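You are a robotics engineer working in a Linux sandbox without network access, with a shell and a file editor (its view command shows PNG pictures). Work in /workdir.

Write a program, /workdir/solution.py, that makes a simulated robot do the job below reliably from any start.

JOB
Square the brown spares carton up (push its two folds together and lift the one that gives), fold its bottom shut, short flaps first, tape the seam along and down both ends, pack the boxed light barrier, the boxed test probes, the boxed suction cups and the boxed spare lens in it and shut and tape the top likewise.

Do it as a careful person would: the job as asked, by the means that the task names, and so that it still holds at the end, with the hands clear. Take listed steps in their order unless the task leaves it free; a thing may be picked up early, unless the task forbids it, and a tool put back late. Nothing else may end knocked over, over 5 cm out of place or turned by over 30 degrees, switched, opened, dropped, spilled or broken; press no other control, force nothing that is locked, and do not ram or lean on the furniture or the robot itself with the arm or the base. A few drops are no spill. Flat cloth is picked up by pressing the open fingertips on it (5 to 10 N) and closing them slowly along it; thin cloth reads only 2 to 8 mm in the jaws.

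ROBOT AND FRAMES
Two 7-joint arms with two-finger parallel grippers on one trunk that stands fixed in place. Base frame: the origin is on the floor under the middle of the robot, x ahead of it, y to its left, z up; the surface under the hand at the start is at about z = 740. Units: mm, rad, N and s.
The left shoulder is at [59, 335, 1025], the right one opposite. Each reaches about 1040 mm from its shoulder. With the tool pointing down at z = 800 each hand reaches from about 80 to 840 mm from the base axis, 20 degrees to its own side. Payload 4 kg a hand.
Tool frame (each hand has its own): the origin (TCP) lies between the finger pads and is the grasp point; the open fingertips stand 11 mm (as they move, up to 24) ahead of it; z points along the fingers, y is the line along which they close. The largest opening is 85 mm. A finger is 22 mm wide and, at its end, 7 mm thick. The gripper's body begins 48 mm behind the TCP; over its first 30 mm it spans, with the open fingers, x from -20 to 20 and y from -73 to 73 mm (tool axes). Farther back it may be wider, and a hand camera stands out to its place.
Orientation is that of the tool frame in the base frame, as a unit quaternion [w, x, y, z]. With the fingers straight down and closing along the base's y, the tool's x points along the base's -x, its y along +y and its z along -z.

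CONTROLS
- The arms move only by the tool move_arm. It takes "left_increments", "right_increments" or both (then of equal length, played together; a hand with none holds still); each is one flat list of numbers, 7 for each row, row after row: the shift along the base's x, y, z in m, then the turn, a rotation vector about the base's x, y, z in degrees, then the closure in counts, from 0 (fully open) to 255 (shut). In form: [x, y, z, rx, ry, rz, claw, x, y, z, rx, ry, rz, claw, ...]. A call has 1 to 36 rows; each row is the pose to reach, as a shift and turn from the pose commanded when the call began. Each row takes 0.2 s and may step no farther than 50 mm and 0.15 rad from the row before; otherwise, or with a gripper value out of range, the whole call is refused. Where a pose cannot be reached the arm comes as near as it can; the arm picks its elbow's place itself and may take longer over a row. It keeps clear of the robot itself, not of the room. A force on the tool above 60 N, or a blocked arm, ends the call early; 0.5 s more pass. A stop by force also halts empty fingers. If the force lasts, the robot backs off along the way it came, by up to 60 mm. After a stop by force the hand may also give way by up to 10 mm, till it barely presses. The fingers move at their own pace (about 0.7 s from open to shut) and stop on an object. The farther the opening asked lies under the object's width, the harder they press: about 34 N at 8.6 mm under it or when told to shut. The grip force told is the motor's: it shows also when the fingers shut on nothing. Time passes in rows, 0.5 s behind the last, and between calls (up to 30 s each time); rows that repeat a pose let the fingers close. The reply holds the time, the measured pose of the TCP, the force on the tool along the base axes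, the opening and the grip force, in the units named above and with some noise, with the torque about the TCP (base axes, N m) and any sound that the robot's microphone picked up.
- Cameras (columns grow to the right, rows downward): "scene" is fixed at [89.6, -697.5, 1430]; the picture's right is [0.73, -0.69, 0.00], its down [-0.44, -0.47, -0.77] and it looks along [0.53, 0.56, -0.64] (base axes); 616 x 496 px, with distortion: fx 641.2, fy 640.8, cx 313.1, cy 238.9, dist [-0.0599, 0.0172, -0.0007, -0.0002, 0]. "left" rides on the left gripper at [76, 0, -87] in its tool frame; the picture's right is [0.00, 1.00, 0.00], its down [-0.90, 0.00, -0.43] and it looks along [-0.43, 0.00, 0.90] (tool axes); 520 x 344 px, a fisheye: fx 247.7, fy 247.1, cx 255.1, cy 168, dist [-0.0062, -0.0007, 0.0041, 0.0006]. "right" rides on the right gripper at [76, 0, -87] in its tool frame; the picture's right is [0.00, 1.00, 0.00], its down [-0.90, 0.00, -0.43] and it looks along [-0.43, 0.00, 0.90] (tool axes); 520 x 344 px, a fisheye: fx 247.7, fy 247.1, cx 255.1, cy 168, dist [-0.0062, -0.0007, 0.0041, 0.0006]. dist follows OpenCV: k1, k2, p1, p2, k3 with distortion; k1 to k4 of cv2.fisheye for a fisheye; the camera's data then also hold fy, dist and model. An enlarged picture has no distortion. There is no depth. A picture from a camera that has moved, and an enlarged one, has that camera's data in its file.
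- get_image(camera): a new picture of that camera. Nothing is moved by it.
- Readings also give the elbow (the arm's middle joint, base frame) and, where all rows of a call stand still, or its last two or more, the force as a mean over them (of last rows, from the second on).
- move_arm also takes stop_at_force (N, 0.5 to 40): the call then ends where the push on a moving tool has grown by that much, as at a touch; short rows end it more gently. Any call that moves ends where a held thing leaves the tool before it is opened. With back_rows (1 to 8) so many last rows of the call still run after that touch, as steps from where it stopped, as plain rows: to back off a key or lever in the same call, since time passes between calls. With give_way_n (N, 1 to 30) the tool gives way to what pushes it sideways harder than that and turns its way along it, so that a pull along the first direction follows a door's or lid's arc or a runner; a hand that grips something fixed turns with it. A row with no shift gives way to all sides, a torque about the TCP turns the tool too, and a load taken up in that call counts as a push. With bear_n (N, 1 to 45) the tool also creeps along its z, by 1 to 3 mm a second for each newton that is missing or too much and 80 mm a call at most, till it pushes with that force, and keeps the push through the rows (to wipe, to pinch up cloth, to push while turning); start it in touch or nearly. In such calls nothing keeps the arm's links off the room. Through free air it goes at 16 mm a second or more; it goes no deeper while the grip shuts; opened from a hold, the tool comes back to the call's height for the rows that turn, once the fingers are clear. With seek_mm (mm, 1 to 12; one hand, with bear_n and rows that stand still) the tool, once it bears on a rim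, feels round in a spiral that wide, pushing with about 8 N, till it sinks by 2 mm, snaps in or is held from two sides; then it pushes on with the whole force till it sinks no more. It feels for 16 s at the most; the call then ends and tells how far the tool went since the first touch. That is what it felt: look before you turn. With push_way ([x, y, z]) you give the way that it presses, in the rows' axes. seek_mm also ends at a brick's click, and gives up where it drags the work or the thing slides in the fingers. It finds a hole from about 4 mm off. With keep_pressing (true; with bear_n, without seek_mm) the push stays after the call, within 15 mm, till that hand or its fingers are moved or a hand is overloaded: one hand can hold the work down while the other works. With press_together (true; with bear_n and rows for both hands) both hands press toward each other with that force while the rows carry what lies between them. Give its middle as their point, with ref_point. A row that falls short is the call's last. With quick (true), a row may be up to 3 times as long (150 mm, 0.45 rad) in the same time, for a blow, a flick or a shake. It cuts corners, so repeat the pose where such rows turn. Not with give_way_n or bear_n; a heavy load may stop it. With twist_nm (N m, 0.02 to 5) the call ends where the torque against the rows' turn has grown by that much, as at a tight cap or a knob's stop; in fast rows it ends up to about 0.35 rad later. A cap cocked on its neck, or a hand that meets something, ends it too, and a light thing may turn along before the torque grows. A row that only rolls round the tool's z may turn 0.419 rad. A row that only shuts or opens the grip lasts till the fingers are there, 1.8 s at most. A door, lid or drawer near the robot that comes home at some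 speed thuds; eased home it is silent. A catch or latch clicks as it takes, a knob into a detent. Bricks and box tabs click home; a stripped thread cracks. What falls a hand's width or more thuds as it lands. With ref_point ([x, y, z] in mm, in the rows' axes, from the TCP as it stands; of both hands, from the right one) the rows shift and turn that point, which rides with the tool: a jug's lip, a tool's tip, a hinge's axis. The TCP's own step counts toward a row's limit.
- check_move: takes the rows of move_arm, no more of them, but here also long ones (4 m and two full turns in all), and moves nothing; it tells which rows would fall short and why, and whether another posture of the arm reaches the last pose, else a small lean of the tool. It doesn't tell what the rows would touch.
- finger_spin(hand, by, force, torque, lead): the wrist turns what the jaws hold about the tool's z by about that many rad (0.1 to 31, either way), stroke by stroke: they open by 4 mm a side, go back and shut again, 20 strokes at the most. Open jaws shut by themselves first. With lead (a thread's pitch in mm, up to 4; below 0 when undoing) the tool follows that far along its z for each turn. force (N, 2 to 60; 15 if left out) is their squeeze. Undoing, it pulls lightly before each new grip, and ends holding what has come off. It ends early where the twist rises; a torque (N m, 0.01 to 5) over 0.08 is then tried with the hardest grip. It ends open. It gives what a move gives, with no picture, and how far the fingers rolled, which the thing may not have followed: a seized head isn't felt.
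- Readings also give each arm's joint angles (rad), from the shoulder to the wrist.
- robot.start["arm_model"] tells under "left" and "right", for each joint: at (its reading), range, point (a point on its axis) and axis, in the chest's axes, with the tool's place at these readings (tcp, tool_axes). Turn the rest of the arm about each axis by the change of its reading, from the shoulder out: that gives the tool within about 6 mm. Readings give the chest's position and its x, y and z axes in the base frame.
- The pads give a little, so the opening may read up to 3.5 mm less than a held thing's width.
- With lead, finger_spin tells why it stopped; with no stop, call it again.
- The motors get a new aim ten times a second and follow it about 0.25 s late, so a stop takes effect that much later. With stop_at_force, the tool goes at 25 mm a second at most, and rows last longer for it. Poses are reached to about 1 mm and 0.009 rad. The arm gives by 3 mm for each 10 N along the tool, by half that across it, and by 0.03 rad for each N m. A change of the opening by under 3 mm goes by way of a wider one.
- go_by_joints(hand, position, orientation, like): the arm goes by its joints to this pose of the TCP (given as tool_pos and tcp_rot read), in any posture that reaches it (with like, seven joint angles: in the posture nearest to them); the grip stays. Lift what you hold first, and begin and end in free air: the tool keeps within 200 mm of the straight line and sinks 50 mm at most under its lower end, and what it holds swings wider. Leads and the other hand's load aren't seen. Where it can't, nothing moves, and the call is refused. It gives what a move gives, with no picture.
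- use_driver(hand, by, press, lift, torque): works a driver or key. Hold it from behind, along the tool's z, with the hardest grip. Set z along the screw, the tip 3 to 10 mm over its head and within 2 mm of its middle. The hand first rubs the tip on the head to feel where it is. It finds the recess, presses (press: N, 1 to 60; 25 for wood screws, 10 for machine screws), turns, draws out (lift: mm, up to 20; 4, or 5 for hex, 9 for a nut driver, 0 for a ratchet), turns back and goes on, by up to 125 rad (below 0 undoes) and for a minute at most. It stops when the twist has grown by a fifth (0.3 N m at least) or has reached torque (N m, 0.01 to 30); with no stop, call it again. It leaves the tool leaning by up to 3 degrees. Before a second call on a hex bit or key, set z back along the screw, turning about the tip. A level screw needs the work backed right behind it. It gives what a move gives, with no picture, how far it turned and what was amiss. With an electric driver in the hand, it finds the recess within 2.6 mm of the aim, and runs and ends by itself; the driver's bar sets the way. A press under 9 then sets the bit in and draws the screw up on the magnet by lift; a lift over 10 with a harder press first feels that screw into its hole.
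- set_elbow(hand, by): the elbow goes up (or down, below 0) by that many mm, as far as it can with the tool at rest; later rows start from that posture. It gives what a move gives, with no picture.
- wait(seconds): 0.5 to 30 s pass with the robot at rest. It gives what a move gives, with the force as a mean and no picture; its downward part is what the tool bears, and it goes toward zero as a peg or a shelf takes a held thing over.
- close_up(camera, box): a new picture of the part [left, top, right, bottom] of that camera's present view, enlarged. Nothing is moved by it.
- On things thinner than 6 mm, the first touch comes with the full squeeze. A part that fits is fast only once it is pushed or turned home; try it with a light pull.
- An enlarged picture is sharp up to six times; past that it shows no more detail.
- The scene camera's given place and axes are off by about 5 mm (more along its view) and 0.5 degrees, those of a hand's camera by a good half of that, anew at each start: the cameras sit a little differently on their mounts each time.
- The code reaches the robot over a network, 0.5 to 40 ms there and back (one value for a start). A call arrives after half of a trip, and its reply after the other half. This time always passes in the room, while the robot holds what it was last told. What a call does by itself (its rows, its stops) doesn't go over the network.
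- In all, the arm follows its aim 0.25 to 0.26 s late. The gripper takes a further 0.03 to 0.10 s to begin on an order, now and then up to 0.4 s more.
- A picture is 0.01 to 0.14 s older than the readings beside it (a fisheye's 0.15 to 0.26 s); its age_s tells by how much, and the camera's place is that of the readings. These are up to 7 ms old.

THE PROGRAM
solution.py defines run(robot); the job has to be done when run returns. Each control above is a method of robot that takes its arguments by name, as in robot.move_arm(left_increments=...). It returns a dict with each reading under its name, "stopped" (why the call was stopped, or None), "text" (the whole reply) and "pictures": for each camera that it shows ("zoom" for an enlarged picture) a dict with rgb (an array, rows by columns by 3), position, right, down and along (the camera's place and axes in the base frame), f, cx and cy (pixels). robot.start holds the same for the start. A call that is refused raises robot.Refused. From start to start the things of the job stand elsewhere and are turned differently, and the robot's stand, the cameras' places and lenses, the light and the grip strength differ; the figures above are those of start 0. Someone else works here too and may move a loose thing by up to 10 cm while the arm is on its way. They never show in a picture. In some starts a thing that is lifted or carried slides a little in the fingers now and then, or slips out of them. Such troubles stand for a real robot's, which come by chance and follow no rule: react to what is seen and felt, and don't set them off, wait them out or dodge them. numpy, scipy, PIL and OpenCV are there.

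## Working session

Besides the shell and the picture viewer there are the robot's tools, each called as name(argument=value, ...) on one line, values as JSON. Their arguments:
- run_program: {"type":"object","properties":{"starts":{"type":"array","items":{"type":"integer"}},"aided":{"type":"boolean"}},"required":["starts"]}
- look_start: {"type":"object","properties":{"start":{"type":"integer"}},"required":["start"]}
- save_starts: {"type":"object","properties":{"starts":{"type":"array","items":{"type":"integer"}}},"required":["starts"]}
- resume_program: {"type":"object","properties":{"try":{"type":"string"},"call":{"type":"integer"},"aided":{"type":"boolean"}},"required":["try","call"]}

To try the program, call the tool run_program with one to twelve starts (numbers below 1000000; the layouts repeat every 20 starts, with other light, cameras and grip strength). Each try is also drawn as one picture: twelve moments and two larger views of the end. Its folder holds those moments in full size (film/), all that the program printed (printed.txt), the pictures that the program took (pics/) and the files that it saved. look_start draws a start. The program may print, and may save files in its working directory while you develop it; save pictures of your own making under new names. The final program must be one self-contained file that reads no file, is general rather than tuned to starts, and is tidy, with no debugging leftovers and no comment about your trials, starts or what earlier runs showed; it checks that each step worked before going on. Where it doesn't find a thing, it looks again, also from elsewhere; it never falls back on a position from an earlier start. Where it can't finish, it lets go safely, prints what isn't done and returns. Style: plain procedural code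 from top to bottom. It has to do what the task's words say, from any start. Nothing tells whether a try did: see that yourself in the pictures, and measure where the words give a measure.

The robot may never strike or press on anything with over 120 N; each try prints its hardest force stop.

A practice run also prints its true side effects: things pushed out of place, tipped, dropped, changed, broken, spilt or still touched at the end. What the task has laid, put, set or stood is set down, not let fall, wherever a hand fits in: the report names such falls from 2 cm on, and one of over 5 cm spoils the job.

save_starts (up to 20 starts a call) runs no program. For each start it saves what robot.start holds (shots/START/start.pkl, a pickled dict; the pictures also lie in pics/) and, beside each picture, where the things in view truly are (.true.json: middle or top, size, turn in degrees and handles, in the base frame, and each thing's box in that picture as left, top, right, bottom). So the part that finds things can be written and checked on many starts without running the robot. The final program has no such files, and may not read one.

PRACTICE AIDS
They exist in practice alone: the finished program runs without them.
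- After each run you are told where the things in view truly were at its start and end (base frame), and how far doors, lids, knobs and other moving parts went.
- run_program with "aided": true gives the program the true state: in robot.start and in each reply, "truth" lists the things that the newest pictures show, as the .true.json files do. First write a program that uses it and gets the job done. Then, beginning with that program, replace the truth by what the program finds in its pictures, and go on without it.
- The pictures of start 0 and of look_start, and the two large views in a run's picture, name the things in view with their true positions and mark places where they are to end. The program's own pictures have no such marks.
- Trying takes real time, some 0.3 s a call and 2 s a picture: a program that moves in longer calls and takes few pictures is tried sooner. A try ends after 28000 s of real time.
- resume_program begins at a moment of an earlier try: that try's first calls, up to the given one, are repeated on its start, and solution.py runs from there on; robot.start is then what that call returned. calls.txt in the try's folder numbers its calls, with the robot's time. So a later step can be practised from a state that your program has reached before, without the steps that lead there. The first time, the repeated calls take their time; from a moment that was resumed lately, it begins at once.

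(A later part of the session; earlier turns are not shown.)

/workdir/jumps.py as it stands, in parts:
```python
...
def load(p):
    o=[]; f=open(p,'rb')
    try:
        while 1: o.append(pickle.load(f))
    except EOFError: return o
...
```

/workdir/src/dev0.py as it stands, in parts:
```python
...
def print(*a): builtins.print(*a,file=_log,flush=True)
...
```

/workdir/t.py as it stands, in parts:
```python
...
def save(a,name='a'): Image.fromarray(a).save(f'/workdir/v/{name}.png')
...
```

```bash
cd /workdir; sed -n 1000,1640p solution.py
```

```text
        raise Failure("the carton does not open")
    lying = carton.pose @ at(z=3 + 70 * sin(carton.form[0]))
    tipped, standing = [place @ at(z=UPSIDE_DOWN) for place in (bench.tipping, bench.taping)]
    reach_for_ends(lying)
    carry(lying, tipped, (12, 0, 12), tip=90)
    carry(tipped, standing, (0, 0, 10), skew=6)
    leave_ends(standing)
    carton.pose = bench.taping


# ---------------------------------------------------------------- turning the carton over

def on_end_walls(poses, tilt, gap, skew=0.0):
    """Both hands' paths with the fingertips a gap away from the short walls.

    tilt turns the hands about the seam's direction; skew turns each with its wall about the vertical.
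    """
    return [[pose @ turn(Y, tilt) @ at(0, side * (103 + gap), 0) @ turn(Z, skew)
             @ aimed((0, -side, -1), side * Y) @ at(11, 0, -20) for pose in poses] for side in (1, -1)]


def reach_for_ends(carton):
    """Brings the hands to both ends of the carton, with the elbows where the wrists can tip it."""
    fly(*[path[0] for path in on_end_walls([at(z=1030 - spot(carton)[2]) @ carton], 0, 50)])
    for hand, swing in zip(HANDS, (-18, -3)):
        travel(hand, rig.aim[hand], swing)
        set_opening(hand, 41)
    move(*on_end_walls([at(z=35) @ carton], 0, 35))


def leave_ends(carton):
    move(*on_end_walls([at(z=50) @ carton, at(z=1050 - spot(carton)[2]) @ carton], 0, 45))


def carry(carton, goal, grasp, tip=0, skew=0.0):
    """Takes the carton between the hands and sets it down elsewhere, tipped away from the robot.

    carton and goal are upright frames in its middle before and after; grasp is the point
    between the hands, in the first of them.
    """
    def hands(poses, gap, skew=0.0):
        return on_end_walls([pose @ at(*grasp) for pose in poses], -tip / 2, gap, skew)

    def check_squeeze():
        if (force("left") - force("right")) @ carton[:3, 1] / 2 < 5:
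            raise Failure("the carton is not between the hands")

    for hand in HANDS:
        set_opening(hand, 41)
    move(*[near + shut for near, shut in zip(hands([carton], 22), hands([carton], -10))], step=[45, 5])
    check_squeeze()
    height = 900 if tip else spot(carton)[2] + 10
    lifted, over = [at(z=height - spot(pose)[2]) @ pose for pose in (carton, goal)]
    path = [blend(lifted, over, share) @ turn(Y, tip * share) for share in sweep(0, 1, 1 / 12 if tip else 0.2)]
    steps = [20] + [45] * (len(path) - 1) + [20, 5]
    path += [at(z=lift) @ goal @ turn(Y, tip) for lift in (8, -2)]
    loosen(*HANDS)
    move(*hands(path, -10, skew), step=steps)
    check_squeeze()
    loosen(*HANDS)
    move(*hands(path[-1:], 22, skew), step=6)


def look_down_on_carton(height):
    """Finds the standing carton, whose top is at a height over the table, with the right hand's camera."""
    carton = bench.carton
    carton.shape, carton.form = standing_carton(height), (90,)
    set_opening("right", 85)
    return locate("right", carton, lambda pose: pose @ eye(height * Z, 235, X))


def turn_over():
    carton = bench.carton
    look_down_on_carton(UPSIDE_DOWN + LID)
    upside_down, on_side, upright = [bench.tipping @ at(z=middle) for middle in (UPSIDE_DOWN, ON_SIDE, UPRIGHT)]
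    reach_for_ends(carton.pose @ at(z=UPSIDE_DOWN))
    carry(carton.pose @ at(z=UPSIDE_DOWN), upside_down, (0, 0, 0))
    carry(upside_down, on_side, (-20, 0, 0), tip=90)
    leave_ends(on_side)
    reach_for_ends(on_side)
    carry(on_side, upright, (-26, 0, 15), tip=90)
    carry(upright, bench.taping @ at(z=UPRIGHT), (0, 0, 26))
    leave_ends(bench.taping @ at(z=UPRIGHT))
    carton.pose = bench.taping


# ---------------------------------------------------------------- packing

def look_into_carton():
    carton = bench.carton
    carton.shape, carton.form = standing_carton(UPRIGHT + 121), (90,)
    set_opening("left", 85)
    return locate("left", carton, lambda pose: pose @ eye((UPRIGHT + 121) * Z, 280, -Y, (0, -0.05, -1)))


def place_in_carton(box):
    """The boxes go into two stacks on the seam."""
    below = bench.boxes[:bench.boxes.index(box)]
    floor = 7.5 + sum(other.size[2] for other in below if other.along == box.along)
    return bench.carton.pose @ at(0, box.along, floor) @ turn(Z, 90)


def lower_into_carton(box, leeway):
    """Sets the held box down in the carton, unless it stops more than a leeway above its place or over the rim."""
    place = place_in_carton(box)
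    goal, floor = place @ box_grasp(box), spot(place)[2] - TABLE
    inward = at(*bench.carton.pose[:3, 1] * (16 if box.lean else 0))
    entry = at(z=UPRIGHT + 145 - floor) @ inward @ goal
    fly(entry)
    move([at(z=30) @ inward @ goal, at(z=14) @ goal, at(z=-floor) @ goal], step=5, touch=4)
    short = spot(rig.aim["left"])[2] - spot(goal)[2]
    if short < leeway and floor + short + box.size[2] < UPRIGHT + 44:
        release("left", box.size[1] + 9)
    move([at(z=25) @ rig.aim["left"], at(z=15) @ entry], step=[8, 20])


def is_in_carton(box):
    """Looks for a box in the carton, and on the table if it does not show there."""
    view = look_into_carton()
    if share_of(view, box.colour, block(130, 190, 40), bench.carton.pose) > 0.03:
        return True
    find_fallen(box)
    return (footprint(box) & grown(footprint(bench.carton), -4)).any()


def pack_box(box):
    leeway = 11
    for _ in range(5):
        with suppress(Slipped):
            take_box(box)
            lower_into_carton(box, leeway)
        if rig.held:
            leeway += 20
            with suppress(Slipped):
                put_box_down(box, box.pose)
        if is_in_carton(box):
            return
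    raise Failure(f"the {box.name} does not go in")


def pack():
    park("right")
    look_into_carton()
    for box in bench.boxes:
        pack_box(box)
    park("left")


# ---------------------------------------------------------------- folding the flaps

LID = 53.5


def short_flap(side, angle):
    """A frame on a short flap's hinge: z along the flap, y toward the robot's left while it stands."""
    return at(0, side * 100, 46.5) @ turn(X, side * angle)


def long_flap(side, angle):
    """A frame on the hinge of the far (side 1) or near (side -1) long flap: z along the flap."""
    return at(side * 70, 0, 50.5) @ turn(Y, -side * angle)


def from_left(tilt):
    return aimed((0, -sin(tilt), -cos(tilt)), Y)


def left_on_short(angle, gap=0.0):
    edge = 11 * np.clip((angle + 5) / 20, 0, 1)
    radius = min(53, 40 / max(sin(angle), 0.1))
    return at(*placed(short_flap(1, angle), (-12, 3 + gap, radius))) @ from_left(70) @ at(-edge, 0, -19)


def right_on_short(angle, gap=0.0):
    """The open right hand astride the right short flap, its outer finger on the flap."""
    return at(*placed(short_flap(-1, angle), (-12, -3 - gap, 53))) @ aimed(-Z, X) @ at(0, -42.5, -11)


def left_pinching(angle, gap=0.0):
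    return long_flap(1, angle) @ at(1.5, 92, 54) @ aimed((0, -1, -0.15), -Z) @ at(z=-gap)


def right_on_long(angle, gap=0.0):
    radius = np.interp(angle, [0, 100], [60, 42])
    return (at(*placed(long_flap(-1, angle), (-3 - gap, -25, radius))) @ aimed(-Z, X)
            @ at(-11 * np.clip((90 - angle) / 20, -1, 1), 0, -11))


def left_on_long(angle, gap=0.0):
    """The half-open left hand with its far finger on the far flap; it ends astride the seam."""
    radius = np.interp(angle, [20, 97], [58, 42])
    return at(*placed(long_flap(1, angle), (3 + gap, 75, radius)) - 28 * X) @ from_left(55) @ at(-11, 0, -20)


def fold_short_flaps(carton):
    """Folds both short flaps and leaves the right hand holding them down."""
    set_opening("left", 60)
    set_opening("right", 85)
    left, right = left_on_short(0, 25), right_on_short(0, 20)
    fly(carton @ at(0, 30, 110) @ left, carton @ at(z=70) @ right)
    stages = [(angle, min(angle, 49)) for angle in sweep(0, 95, 7)]
    stages += [(95, angle) for angle in sweep(49, 97, 7)[1:]]
    move([left] + [left_on_short(angle) for angle, _ in stages],
         [right] + [right_on_short(angle) for _, angle in stages], carton, step=[30] + [9] * len(stages))
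    set_opening("left", 64)
    move([at(0, 10, 25) @ left_on_short(95), at(0, 70, 45) @ left_on_short(95)], frame=carton, step=[10, 30])


def fold_long_flaps(carton):
    """Folds the long flaps over the held short ones, and leaves the left hand holding them down."""
    set_opening("left", 50)
    move([left_pinching(0, 70), left_pinching(0, 30), left_pinching(0)], frame=carton, step=[45, 30, 10])
    grip("left", 0)
    move([left_pinching(angle) for angle in sweep(0, 52, 6)[1:]], frame=carton)

    near = right_on_long(0, 20)
    path = [np.linalg.inv(carton) @ at(z=95) @ rig.aim["right"], at(z=40) @ near, near]
    path += [right_on_long(angle) for angle in sweep(0, 100, 6)]
    move(right=path, frame=carton, step=[25, 45, 45] + [8] * (len(path) - 3))

    move([left_pinching(angle) for angle in (46, 40, 34)], frame=carton)
    grip("left", 28)
    move(left_pinching(32, 60), frame=carton, step=12)
    set_opening("left", 55)
    path = [at(z=50) @ left_pinching(32, 60), at(z=30) @ left_on_long(20, 20), left_on_long(20, 20)]
    path += [left_on_long(angle) for angle in sweep(20, 97, 6)] + [at(z=-7) @ left_on_long(97)]
    move(path, frame=carton, step=[45] * 3 + [8] * (len(path) - 3))
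    move(right=[at(z=30) @ right_on_long(100), at(0, -60, 170) @ right_on_long(100)], frame=carton, step=[10, 45])


def short_flaps_are_down(middle):
    carton = bench.carton
    carton.shape, carton.form = half_shut_carton(middle), ()
    move(carton.pose @ eye((0, 0, middle + 10), 380, Y, (0, -1, -1)))
    return refit(snapshot("left"), carton)


def check_long_flaps(middle):
    carton = bench.carton
    carton.shape, carton.form = standing_carton(middle + LID), (90,)
    fly(right=carton.pose @ eye((0, -30, middle + LID), 260, X))
    if not refit(snapshot("right"), carton):
        raise Failure("the long flaps are not down")


def shut(middle):
    """Folds the flaps of the upper end, with the carton's middle at a height over the table."""
    carton = bench.carton
    for _ in range(3):
        look_down_on_carton(middle + 121)
        with suppress(Failure):
            fold_short_flaps(carton.pose @ at(z=middle))
            if short_flaps_are_down(middle):
                break
        back_off(*HANDS)
        park(*HANDS)
    else:
        raise Failure("the short flaps do not go down")
    fold_long_flaps(carton.pose @ at(z=middle))
    check_long_flaps(middle)


# ---------------------------------------------------------------- taping

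# The gun's frame: x from the handle to the roller, y to the blade's side, z up as it lies.
ROLLER = np.array([141.5, -50.5, 29])
GUN_GRASP = at(-55, -17, 31) @ aimed((sin(42), 0, -cos(42)), -X)
GUN_TAPE = [(x, y, 29) for x, y in ((141, -50), (120, -48), (100, -46), (80, -44), (35, -44), (10, -38))]
GUN_OUTLINE = [block(140, 26, 0, -85, -17), block(112, 112, 0, 35, 10), block(80, 80, 0, 115, -25)]


def over_gun(pose):
    return eye(placed(pose, (-35, 0, 50)), 240, unit((1, -6, 0)))


def look_at_gun():
    """Finds the gun; if it has fallen on its wrong side, it is turned over."""
    for _ in range(5):
        set_opening("right", 85)
        with suppress(NotFound):
            return locate("right", bench.gun, over_gun)
        upturned = new_thing("tape gun", "gun", upturned_gun)
        seek(survey(["right"]), upturned)
        locate("right", upturned, over_gun)
        bench.gun.pose, place = upturned.pose, handy_place(bench.gun.home)
        with suppress(Slipped):
            if not turn_gun_over(place):
                shift_gun(place, at(-58, 17, 27))
    raise Failure("the tape gun can't be turned over")


def gun_near(pose, distance, degrees):
    return apart(bench.gun.pose, pose) < distance and abs(wrapped(heading(bench.gun.pose) - heading(pose))) < degrees


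def handy_place(pose):
    """The nearest free place for the gun at which the right arm can take it without folding up."""
    hand = [block(70, 40, 0, -175, -17), block(50, 130, 0, -95, -17)]
    changes = sorted(np.mgrid[0:150:10, 0:-50:-10, 0:35:5].reshape(3, -1).T, key=lambda change: abs(change) @ (1, 1, 3))
    for x, y, yaw in changes:
        place = at(x, y) @ pose @ at(35, 10) @ turn(Z, yaw) @ at(-35, -10)
        if (np.linalg.norm(from_shoulder("right", place @ GUN_GRASP)) > 272
                and bench.free[filled([placed(place, part) for part in GUN_OUTLINE + hand]) > 0].all()):
            return place
    raise Failure("there is no room to take the tape gun")


def grip_gun(tool, width=0):
    """Comes down on the gun's handle and shuts the fingers; returns whether they hold it."""
    set_opening("right", 34)
    fly(right=at(z=65) @ tool)
    move(right=tool, step=5, touch=8)
    if apart(rig.aim["right"], tool) < 7:
        grip("right", width)
        if 17 < opening("right") < 27:
            hold("right", bench.gun)
            bench.gun.grasp = np.linalg.inv(bench.gun.pose) @ tool
            return True
    leave_gun(34)
    return False


def leave_gun(width=52):
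    release("right", width)
    move(right=[at(z=40) @ rig.aim["right"], at(z=90) @ rig.aim["right"]], step=[15, 25])


def set_gun_down(place):
    tool = place @ bench.gun.grasp
    travel("right", within_reach("right", at(z=250) @ tool))
    move(right=at(z=35) @ tool, step=30)
    move(right=at(z=-8) @ tool, step=5, touch=5)
    bench.gun.pose = place
    leave_gun()


def lift_gun():
    move(right=[at(z=40) @ rig.aim["right"], within_reach("right", at(z=250) @ rig.aim["right"])], step=[10, 45])


def shift_gun(goal, handle=at(-45, -17, 31)):
    """Takes the gun's handle from above, where the fingers find room, and slides or carries the gun to a pose."""
    start = bench.gun.pose
    for farther in (0, 35, 70):
        grasp = min((at(-farther) @ handle @ aimed(-Z, camera) for camera in (X, -X)),
                    key=lambda grasp: max(strain("right", pose @ grasp) for pose in (start, goal)))
        if grip_gun(start @ grasp):
            break
    else:
        return
    if farther or gun_near(goal, 160, 40):
        move(right=[at(z=1) @ pose @ grasp for pose in (start, goal)], step=12, swing=0.05)
        bench.gun.pose = goal
        leave_gun()
    else:
        lift_gun()
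        set_gun_down(goal)


def turn_gun_over(place):
    """Takes the upturned gun loosely by its handle's end, so that it hangs, and lays it down on its proper side."""
    def arc(pose, side, camera, first_lean):
        angles = sweep(7.5, 96, 6)
        return [pose @ at(152 - 275 * cos(angle), 17 * side, 275 * sin(angle)) @ turn(Y, -lean) @ aimed(-Z, camera)
                for angle, lean in zip(angles, np.linspace(first_lean, 28 * cos(heading(pose)), len(angles)))]

    up, down = min(((arc(bench.gun.pose, 1, camera, lean), arc(place, -1, -camera, 28))
                    for lean in (28, 14, 0, -14) for camera in (X, -X)),
                   key=lambda arcs: max(0.98, *[strain("right", poses[0]) for poses in arcs]))
    if not grip_gun(up[0], 17):
        return False
    move(right=[within_reach("right", pose) for pose in up[1:] + [at(z=195) @ up[-1]]], step=15)
    travel("right", within_reach("right", at(z=195) @ down[-1]))
    move(right=[within_reach("right", pose) for pose in down[::-1]], step=12)
    bench.gun.pose = place
    leave_gun()
    return True


def take_gun():
    handy = handy_place(bench.gun.home)
    for _ in range(6):
        with suppress(Slipped):
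            if np.linalg.norm(from_shoulder("right", bench.gun.pose @ GUN_GRASP)) < 260 or not gun_near(handy, 40, 15):
                shift_gun(handy)
            elif grip_gun(bench.gun.pose @ GUN_GRASP):
                lift_gun()
                return
        look_at_gun()
    raise Failure("the tape gun can't be picked up")


def return_gun():
    """Leaves the gun where it lay."""
    gun = bench.gun
    for _ in range(5):
        with suppress(Slipped):
            if "right" in rig.held:
                set_gun_down(gun.pose)
            look_at_gun()
            if gun_near(gun.home, 20, 10):
                return
            shift_gun(gun.home)
    raise Failure("the tape gun can't be put back")


def rolling(along, height, lean, facing=0.0, push=0.0):
    """The tool's pose with the roller's axle at a place in the seam's plane.

    lean is the handle's angle and facing that of the carton's face, both from the vertical toward
    the right. The hand goes as much farther as the gun gives when it pushes on that face.
    """
    give = push * np.array([0.45 * cos(facing - lean), -1.35 * sin(facing - lean), 0])
    return at(2, along, height) @ turn(X, lean) @ rotated(np.c_[-Z, -Y, -X]) @ at(*give - ROLLER) @ bench.gun.grasp


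def on_top(along, lean, push=8):
    return rolling(along, LID + 12, lean, 0, push)


def on_wall(side, height, lean, push=6):
    return rolling(side * 115, height, lean, -side * 90, push)


def round_edge(side, slope, lean, push=5):
    return rolling(side * (99 + 16 * sin(slope)), LID - 4 + 16 * cos(slope), lean, -side * slope, push)


def roll(carton, poses, **options):
    """Moves the gun while the left hand holds the carton."""
    loosen("left")
    move(np.linalg.inv(carton) @ rig.aim["left"] @ at(z=1), poses, carton, **options)


def check_gun(carton):
    """Holds the gun up before the left camera and finds how far it has tipped in the fingers."""
    move(right=rolling(-190, 105, 42), frame=carton)
    view = snapshot("left")

    def match(grasp):
        gun = measured("right") @ np.linalg.inv(grasp)
        return tape_contrast(view, placed(gun, GUN_TAPE), gun[:3, 2]).mean()

    grasp = max((GUN_GRASP @ at(z=17) @ turn(Y, angle) @ at(z=-17) for angle in sweep(-20, 20, 0.5)), key=match)
    if match(grasp) > 0.25:
        bench.gun.grasp = grasp


def tape_runs():
    """Whether the tape was heard to unwind since the last question, and has not torn since."""
    sounds, rig.sounds = [sound for sound in rig.sounds if sound in ("rip", "snap")], []
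    return sounds[-1:] == ["rip"]


def start_tape(carton):
    """Sticks the tape on the right wall and rolls up it and over the edge to the middle of the seam.

    Returns the carton's frame as it was felt on the way, or None if the tape did not hold.
    """
    swing_elbow("right", 95)
    tape_runs()
    roll(carton, [rolling(-135, -10, 42), on_wall(-1, -5, 42)], step=[45, 5])
    carton = bear("right", [on_wall(-1, -5, 42)] * 5 + [on_wall(-1, 32, 42)], carton, carton[:3, 1], 7, step=4)
    if not tape_runs():
        return None
    path = [round_edge(-1, slope, slope * 0.6 - 12) for slope in sweep(90, 0, 7.5)] + [on_top(-89, -12, 7)]
    roll(carton, path[:9], step=6)
    swing_elbow("right", 80)
    roll(carton, path[9:], step=6)
    for _ in range(3):
        if force("right") @ carton[:3, 1] < -4:  # The roller pushes on the edge instead of climbing it.
            carton = at(z=4) @ carton
            roll(carton, path[-1:] * 3, step=4)
    roll(carton, on_top(-78, -12), step=6)
    carton = bear("right", [on_top(-78, -12)] * 6, carton, -Z, 8, step=6)
    swing_elbow("right", 60)
    tape_runs()
    roll(carton, on_top(15, -10), step=9)
    return carton if tape_runs() else None


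def steadying(lift):
    """The left hand behind the gun, reaching over the carton from its far side."""
    return at(45, -45, LID + lift) @ turn(Z, -40) @ from_left(55) @ at(-11, 0, -20)


def change_hold(carton, felt):
    """The left hand lets the gun pass and takes hold behind it, with its elbow out of the right arm's way."""
    first = np.linalg.inv(carton) @ rig.aim["left"]
    loosen("left")
    move([at(z=33) @ first, at(40, 70, 53) @ first, at(105, 175) @ steadying(60)], frame=carton, step=[8, 30, 45])
    set_opening("left", 36)
    travel("left", rig.aim["left"], 55)
    swing_elbow("right", 55)
    move(right=on_top(80, -30), frame=felt, step=9)
    move([steadying(25), steadying(0), at(y=8) @ steadying(-19)], frame=carton, step=[45, 7, 7])
    swing_elbow("right", 15)


def tape_last_wall(carton):
    """Rolls over the last edge and down the left wall, and tears the tape off there."""
    path = [at(y=8 * sin(slope) ** 2) @ round_edge(1, slope, -30 - slope / 4, 8 - slope / 30)
            for slope in sweep(0, 90, 10)]
    roll(carton, path + [at(y=8) @ on_wall(1, 40, -53)], step=5)
    carton = carton @ at(y=8)
    for _ in range(4):
        if force("right")[2] > 2:  # The carton has slid along, and the roller still stands on its top.
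            carton = carton @ at(y=9)
            roll(carton, [on_wall(1, 40, -53)] * 3, step=4)
    down_the_wall = [on_wall(1, 40, -53)] * 7 + [on_wall(1, -10, -53)] * 3
    carton = bear("right", down_the_wall, carton, -carton[:3, 1], 7, step=4)
    roll(carton, [rolling(150, -5, -50), rolling(175, 50, -25), rolling(175, 140, -20)], step=[9, 20, 20])


def run_tape(carton):
    """Runs one strip up the right end, along the seam and down the left end, while the left hand holds the flaps."""
    travel("right", carton @ rolling(-190, 105, 42), 30)
    move(at(z=-13) @ left_on_long(97), frame=carton)
    for _ in range(4):
        check_gun(carton)
        felt = start_tape(carton)
        if felt is not None:
            break
        move(right=at(*-25 * carton[:3, 1] + 25 * Z) @ rig.aim["right"], step=10)
    else:
        raise Failure("the tape does not stick")
    change_hold(carton, felt)
    tape_last_wall(felt)
    loosen("left")
    move([steadying(25), at(105, 275) @ steadying(200)], frame=carton, step=[8, 45])
    for pose in (rolling(0, 135, 10), rolling(-190, 130, 40)):
        swing_elbow("right", 42)
        move(right=pose, frame=carton)
    swing_elbow("right", 15)


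def is_taped(middle):
    """Looks at the carton from above and from both ends: the strip has to show all along the seam and down each end."""
    views = [look_down_on_carton(middle + LID)]
    carton = bench.carton.pose @ at(z=middle)
    on_ends = []
    for hand in ("right", "left"):
        side = side_of(hand)
        set_opening(hand, 85)
        go_to_look(**{hand: carton @ eye((0, side * 103, 30), 240, side * Y, (0, -side, -1))})
        views.append(snapshot(hand))
        end = placed(carton, [(0, side * 103, LID - depth) for depth in (14, 24, 34)])
        on_ends.append(tape_contrast(views[-1], end, carton[:3, 0]))
        park(hand)
    seam = placed(carton, [(0, along, LID) for along in range(-80, 90, 16)])
    on_seam = np.max([tape_contrast(view, seam, carton[:3, 0]) for view in views], axis=0)
    return min(on_seam.min(), np.min(on_ends)) > 0.12


def holds_flaps(middle):
    return apart(rig.aim["left"], bench.carton.pose @ at(z=middle) @ left_on_long(97)) < 25


def break_off(middle):
    """Draws the gun up and away, which tears the tape, before the left hand lets go of the carton."""
    back_off("right")
    for height in (260, 330):
        with suppress(Failure):
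            rise = max(TABLE + middle + height - spot(rig.aim["right"])[2], 0)
            move(right=within_reach("right", at(z=rise) @ rig.aim["right"]), step=20)
        if not holds_flaps(middle) and apart(rig.aim["left"], PARKING["left"]) > 30:
            back_off("left")
            park("left")


def tape(middle):
    """Tapes the upper seam, whose flaps the left hand holds; a strip that falls short gets another one over it."""
    park("right")
    look_at_gun()
    bench.gun.home = bench.gun.pose
    for attempt in range(4):
        carton, unbroken = bench.carton.pose @ at(z=middle), True
        if not holds_flaps(middle):
            set_opening("left", 55)
            fly(carton @ at(z=40) @ left_on_long(97))
            move(at(z=-7) @ left_on_long(97), frame=carton, step=8)
        take_gun()
        try:
            run_tape(carton)
        except Failure as trouble:
            print(f"Taping is broken off and begun again: {trouble}.")
            break_off(middle)
            unbroken = False
        return_gun()
        if holds_flaps(middle):
            check_long_flaps(middle)
        else:
            park(*HANDS)
            if is_taped(middle) and (unbroken or attempt > 0):
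                return
        look_at_gun()
    raise Failure("the tape does not go on")


# ---------------------------------------------------------------- the job

def let_go():
    """Puts down what the hands hold and takes them out of the way, as far as that can be done."""
    with suppress(Failure, rig.robot.Refused):
        if (force("left") - force("right"))[1] > 16:
            move(*[at(z=-110) @ rig.aim[hand] for hand in HANDS], step=5, touch=5)
        back_off(*HANDS)
    with suppress(Failure, rig.robot.Refused):
        if "left" in rig.held:
            put_box_down(rig.held["left"], rig.held["left"].pose)
        park("left")
    with suppress(Failure, rig.robot.Refused):
        if "right" in rig.held:
            move(right=within_reach("right", at(z=max(1150 - spot(rig.aim["right"])[2], 0)) @ rig.aim["right"]))
            return_gun()
        park("right")


def run(robot):
    connect(robot)
    list_things()
    steps = [("find the things", find_things),
             ("square the carton up", square_up),
             ("fold the bottom shut", lambda: shut(UPSIDE_DOWN)),
             ("tape the bottom", lambda: tape(UPSIDE_DOWN)),
             ("turn the carton over", turn_over),
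             ("pack the boxes", pack),
             ("fold the top shut", lambda: shut(UPRIGHT)),
             ("tape the top", lambda: tape(UPRIGHT))]
    for index, (name, step) in enumerate(steps):
        try:
            step()
        except (Failure, robot.Refused) as trouble:
            let_go()
            print(f"Stopped: {trouble}. Not done: {', '.join(name for name, _ in steps[index:])}.")
            return
    park(*HANDS)
    print("The carton is packed, shut and taped.")
```

View /workdir/v/in_a.png

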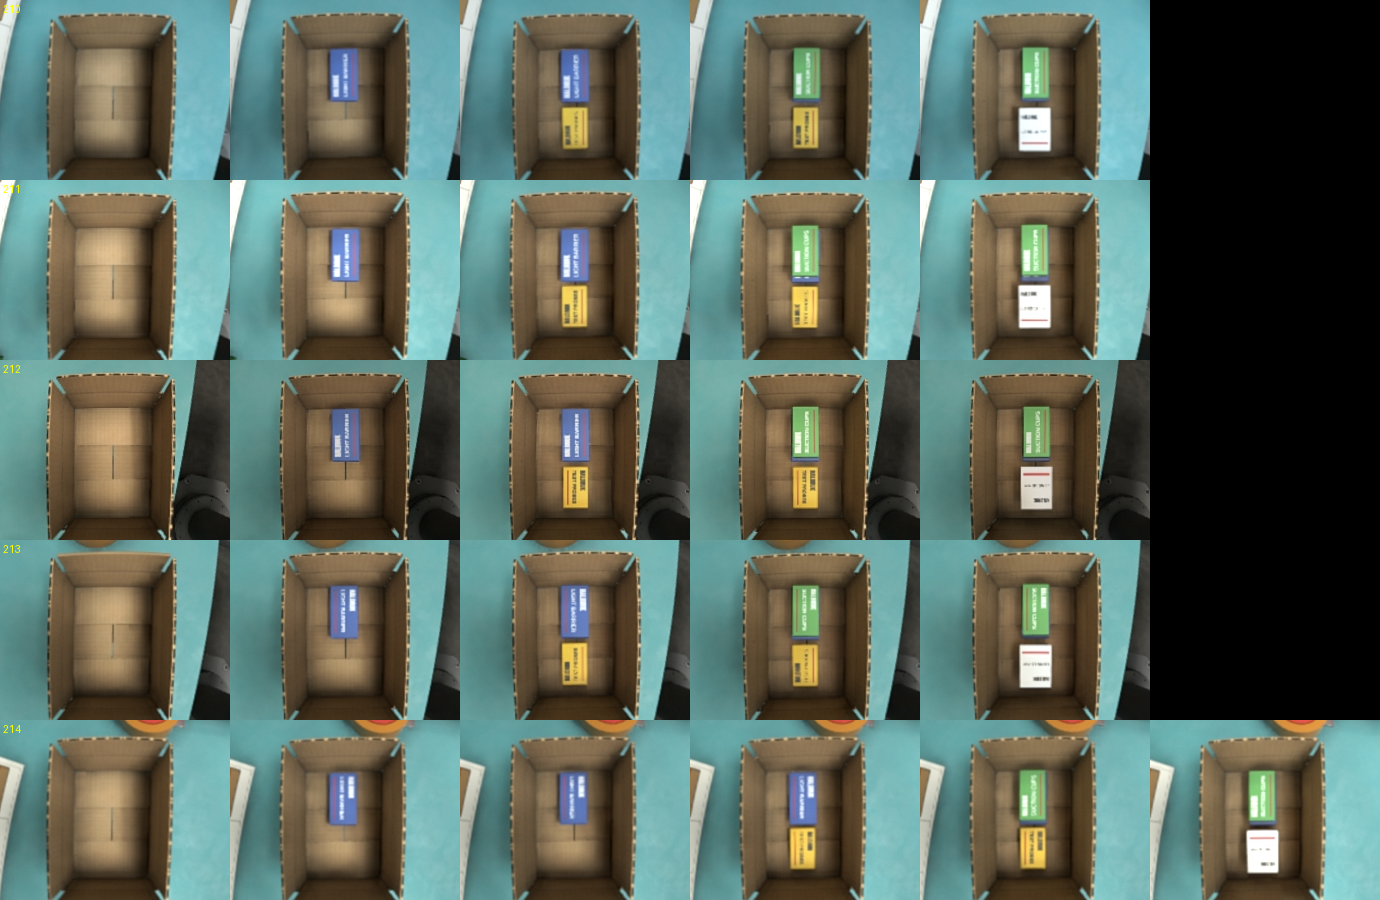

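View /workdir/v/in_b.png

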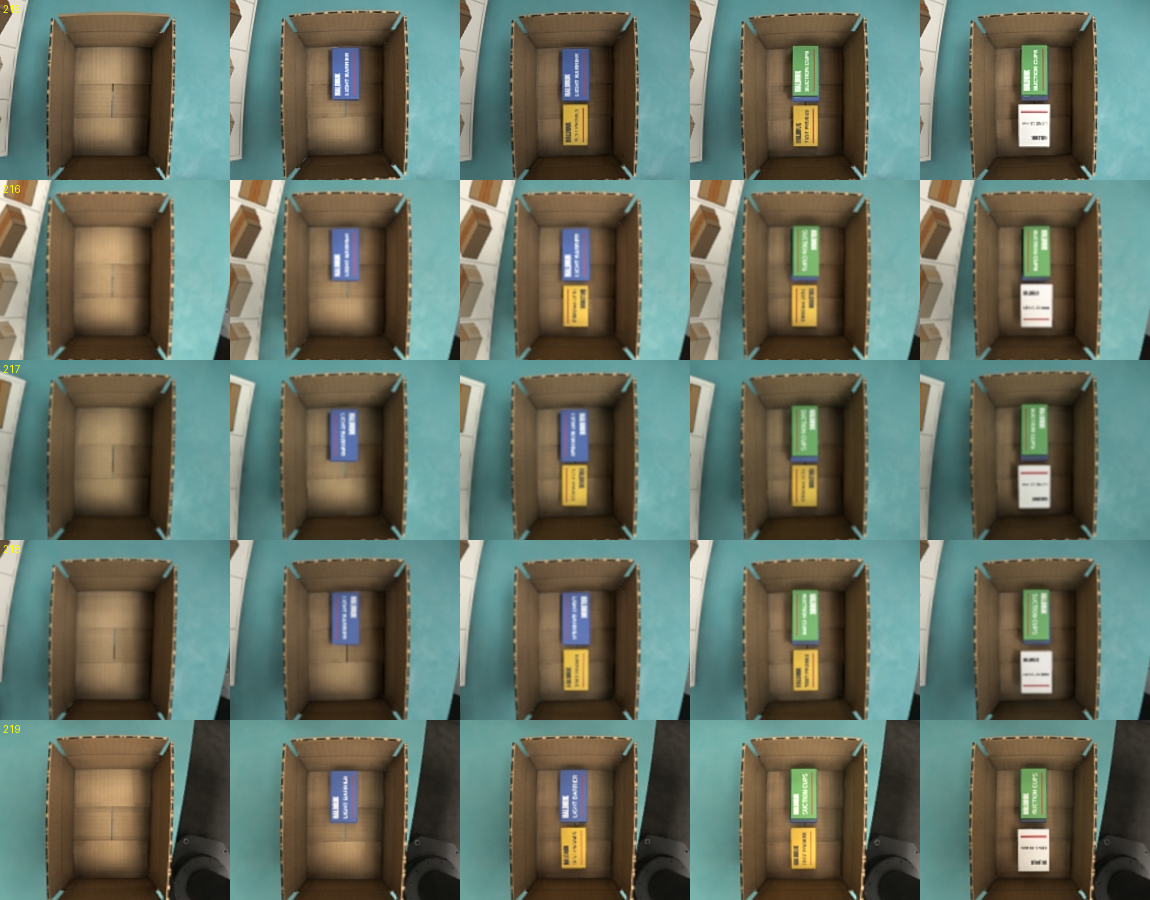

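```bash
cd /workdir; for s in 210 211 212 213 214 215 216 217 218 219; do echo "== $s"; cat runs/095_start$s/printed.txt; done; echo; awk '$1+0>=340 && $1+0<=382' runs/095_start218/calls.txt | cut -c1-220; ls runs/095_start218/pics | grep png | awk -F_ '$1>=341 && $1<=380'
```

```text
== 210
The carton is packed, shut and taped.
== 211
The carton is packed, shut and taped.
== 212
The carton is packed, shut and taped.
== 213
The carton is packed, shut and taped.
== 214
The boxed test probes has slipped out of the fingers.
The carton is packed, shut and taped.
== 215
The carton is packed, shut and taped.
== 216
The tape gun has slipped out of the fingers.
Taping is broken off and begun again: the tape gun is no longer held.
The carton is packed, shut and taped.
== 217
The carton is packed, shut and taped.
== 218
The tape gun has slipped out of the fingers.
Taping is broken off and begun again: the tape gun is no longer held.
The carton is packed, shut and taped.
== 219
The carton is packed, shut and taped.

340 737.1 s wait
341 737.1 s get_image
342 742.6 s go_by_joints
343 744.2 s go_by_joints
344 745.1 s move_arm
345 751.2 s move_arm
346 753.0 s move_arm
347 755.4 s move_arm
348 756.4 s wait
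349 756.4 s get_image
350 759.7 s move_arm
351 761.1 s move_arm
352 764.1 s move_arm
353 770.3 s move_arm
354 771.4 s move_arm
355 773.3 s move_arm
356 775.0 s move_arm
357 781.0 s move_arm
358 782.9 s move_arm
359 783.8 s move_arm
360 785.2 s go_by_joints
361 785.9 s move_arm
362 787.0 s wait
363 787.0 s get_image
364 787.8 s move_arm
365 790.4 s go_by_joints
366 795.3 s go_by_joints
367 796.5 s move_arm
368 797.5 s wait
369 797.5 s get_image
370 798.7 s move_arm
371 802.4 s go_by_joints
372 804.0 s move_arm
373 807.2 s move_arm
374 808.1 s move_arm
375 810.6 s move_arm
376 814.2 s go_by_joints
377 816.5 s move_arm
378 817.2 s move_arm
379 818.5 s move_arm
380 820.9 s go_by_joints
381 822.0 s move_arm
382 823.1 s wait
341_left.png
345_left.png
353_left.png
356_left.png
360_left.png
366_left.png
380_left.png
```

```bash
cd /workdir; python3 - <<'EOF'
from PIL import Image,ImageDraw
import json
names=['341','345','353','356','360','366','380']
o=Image.new('RGB',(4*390,2*258))
for k,n in enumerate(names):
    p=f'runs/095_start218/pics/{n}_left'
    o.paste(Image.open(p+'.png').convert('RGB').resize((390,258)),(k%4*390,k//4*258))
    ImageDraw.Draw(o).text((k%4*390+4,k//4*258+4),n,fill='yellow')
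    print(n,[round(v) for v in json.load(open(p+'.json'))['position']])
o.save('v/218_last.png')
EOF
grep -n get_image runs/095_start218/calls.txt | sed -n 36,56p; sed -n 385,432p runs/095_start218/calls.txt | tr '\n' ';'
```

```text
341 [455, -176, 1193]
345 [453, -2, 964]
353 [467, 170, 1216]
356 [564, 170, 1240]
360 [409, 124, 1039]
366 [473, 67, 963]
380 [456, -176, 1194]
317:317 688.3 s get_image
322:322 696.6 s get_image
336:336 723.7 s get_image
341:341 737.1 s get_image
349:349 756.4 s get_image
363:363 787.0 s get_image
369:369 797.5 s get_image
383:383 823.1 s get_image
388:388 828.4 s get_image
393:393 834.4 s get_image
409:409 875.0 s get_image
414:414 881.1 s get_image
419:419 887.2 s get_image
430:430 911.4 s get_image
467:467 1023.1 s get_image
474:474 1038.2 s get_image
479:479 1043.9 s get_image
485:485 1054.4 s get_image
385 826.2 s go_by_joints;386 827.3 s move_arm;387 828.4 s wait;388 828.4 s get_image;389 830.5 s move_arm;390 832.2 s go_by_joints;391 833.4 s move_arm;392 834.4 s wait;393 834.4 s get_image;394 835.6 s move_arm;395 844.6 s go_by_joints;396 846.9 s move_arm;397 850.0 s move_arm;398 851.1 s move_arm;399 853.5 s move_arm;400 857.2 s go_by_joints;401 859.3 s move_arm;402 861.8 s move_arm;403 863.1 s move_arm;404 865.4 s move_arm;405 866.7 s move_arm;406 872.8 s go_by_joints;407 874.0 s move_arm;408 875.0 s wait;409 875.0 s get_image;410 876.2 s move_arm;411 879.2 s go_by_joints;412 880.1 s move_arm;413 881.1 s wait;414 881.1 s get_image;415 881.9 s move_arm;416 884.9 s go_by_joints;417 886.1 s move_arm;418 887.2 s wait;419 887.2 s get_image;420 888.5 s move_arm;421 892.2 s go_by_joints;422 894.5 s move_arm;423 897.6 s move_arm;424 898.7 s move_arm;425 901.1 s move_arm;426 908.9 s go_by_joints;427 909.6 s move_arm;428 910.3 s move_arm;429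 911.4 s wait;430 911.4 s get_image;431 915.2 s set_elbow;432 918.5 s move_arm;
```

View /workdir/v/218_last.png

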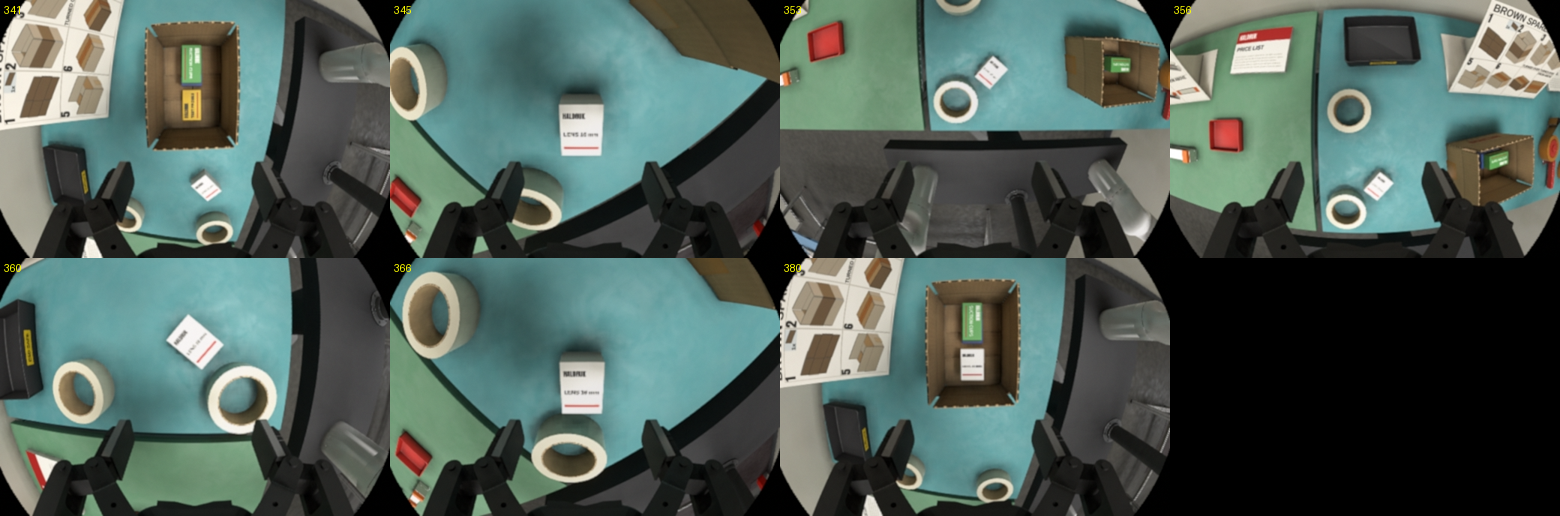

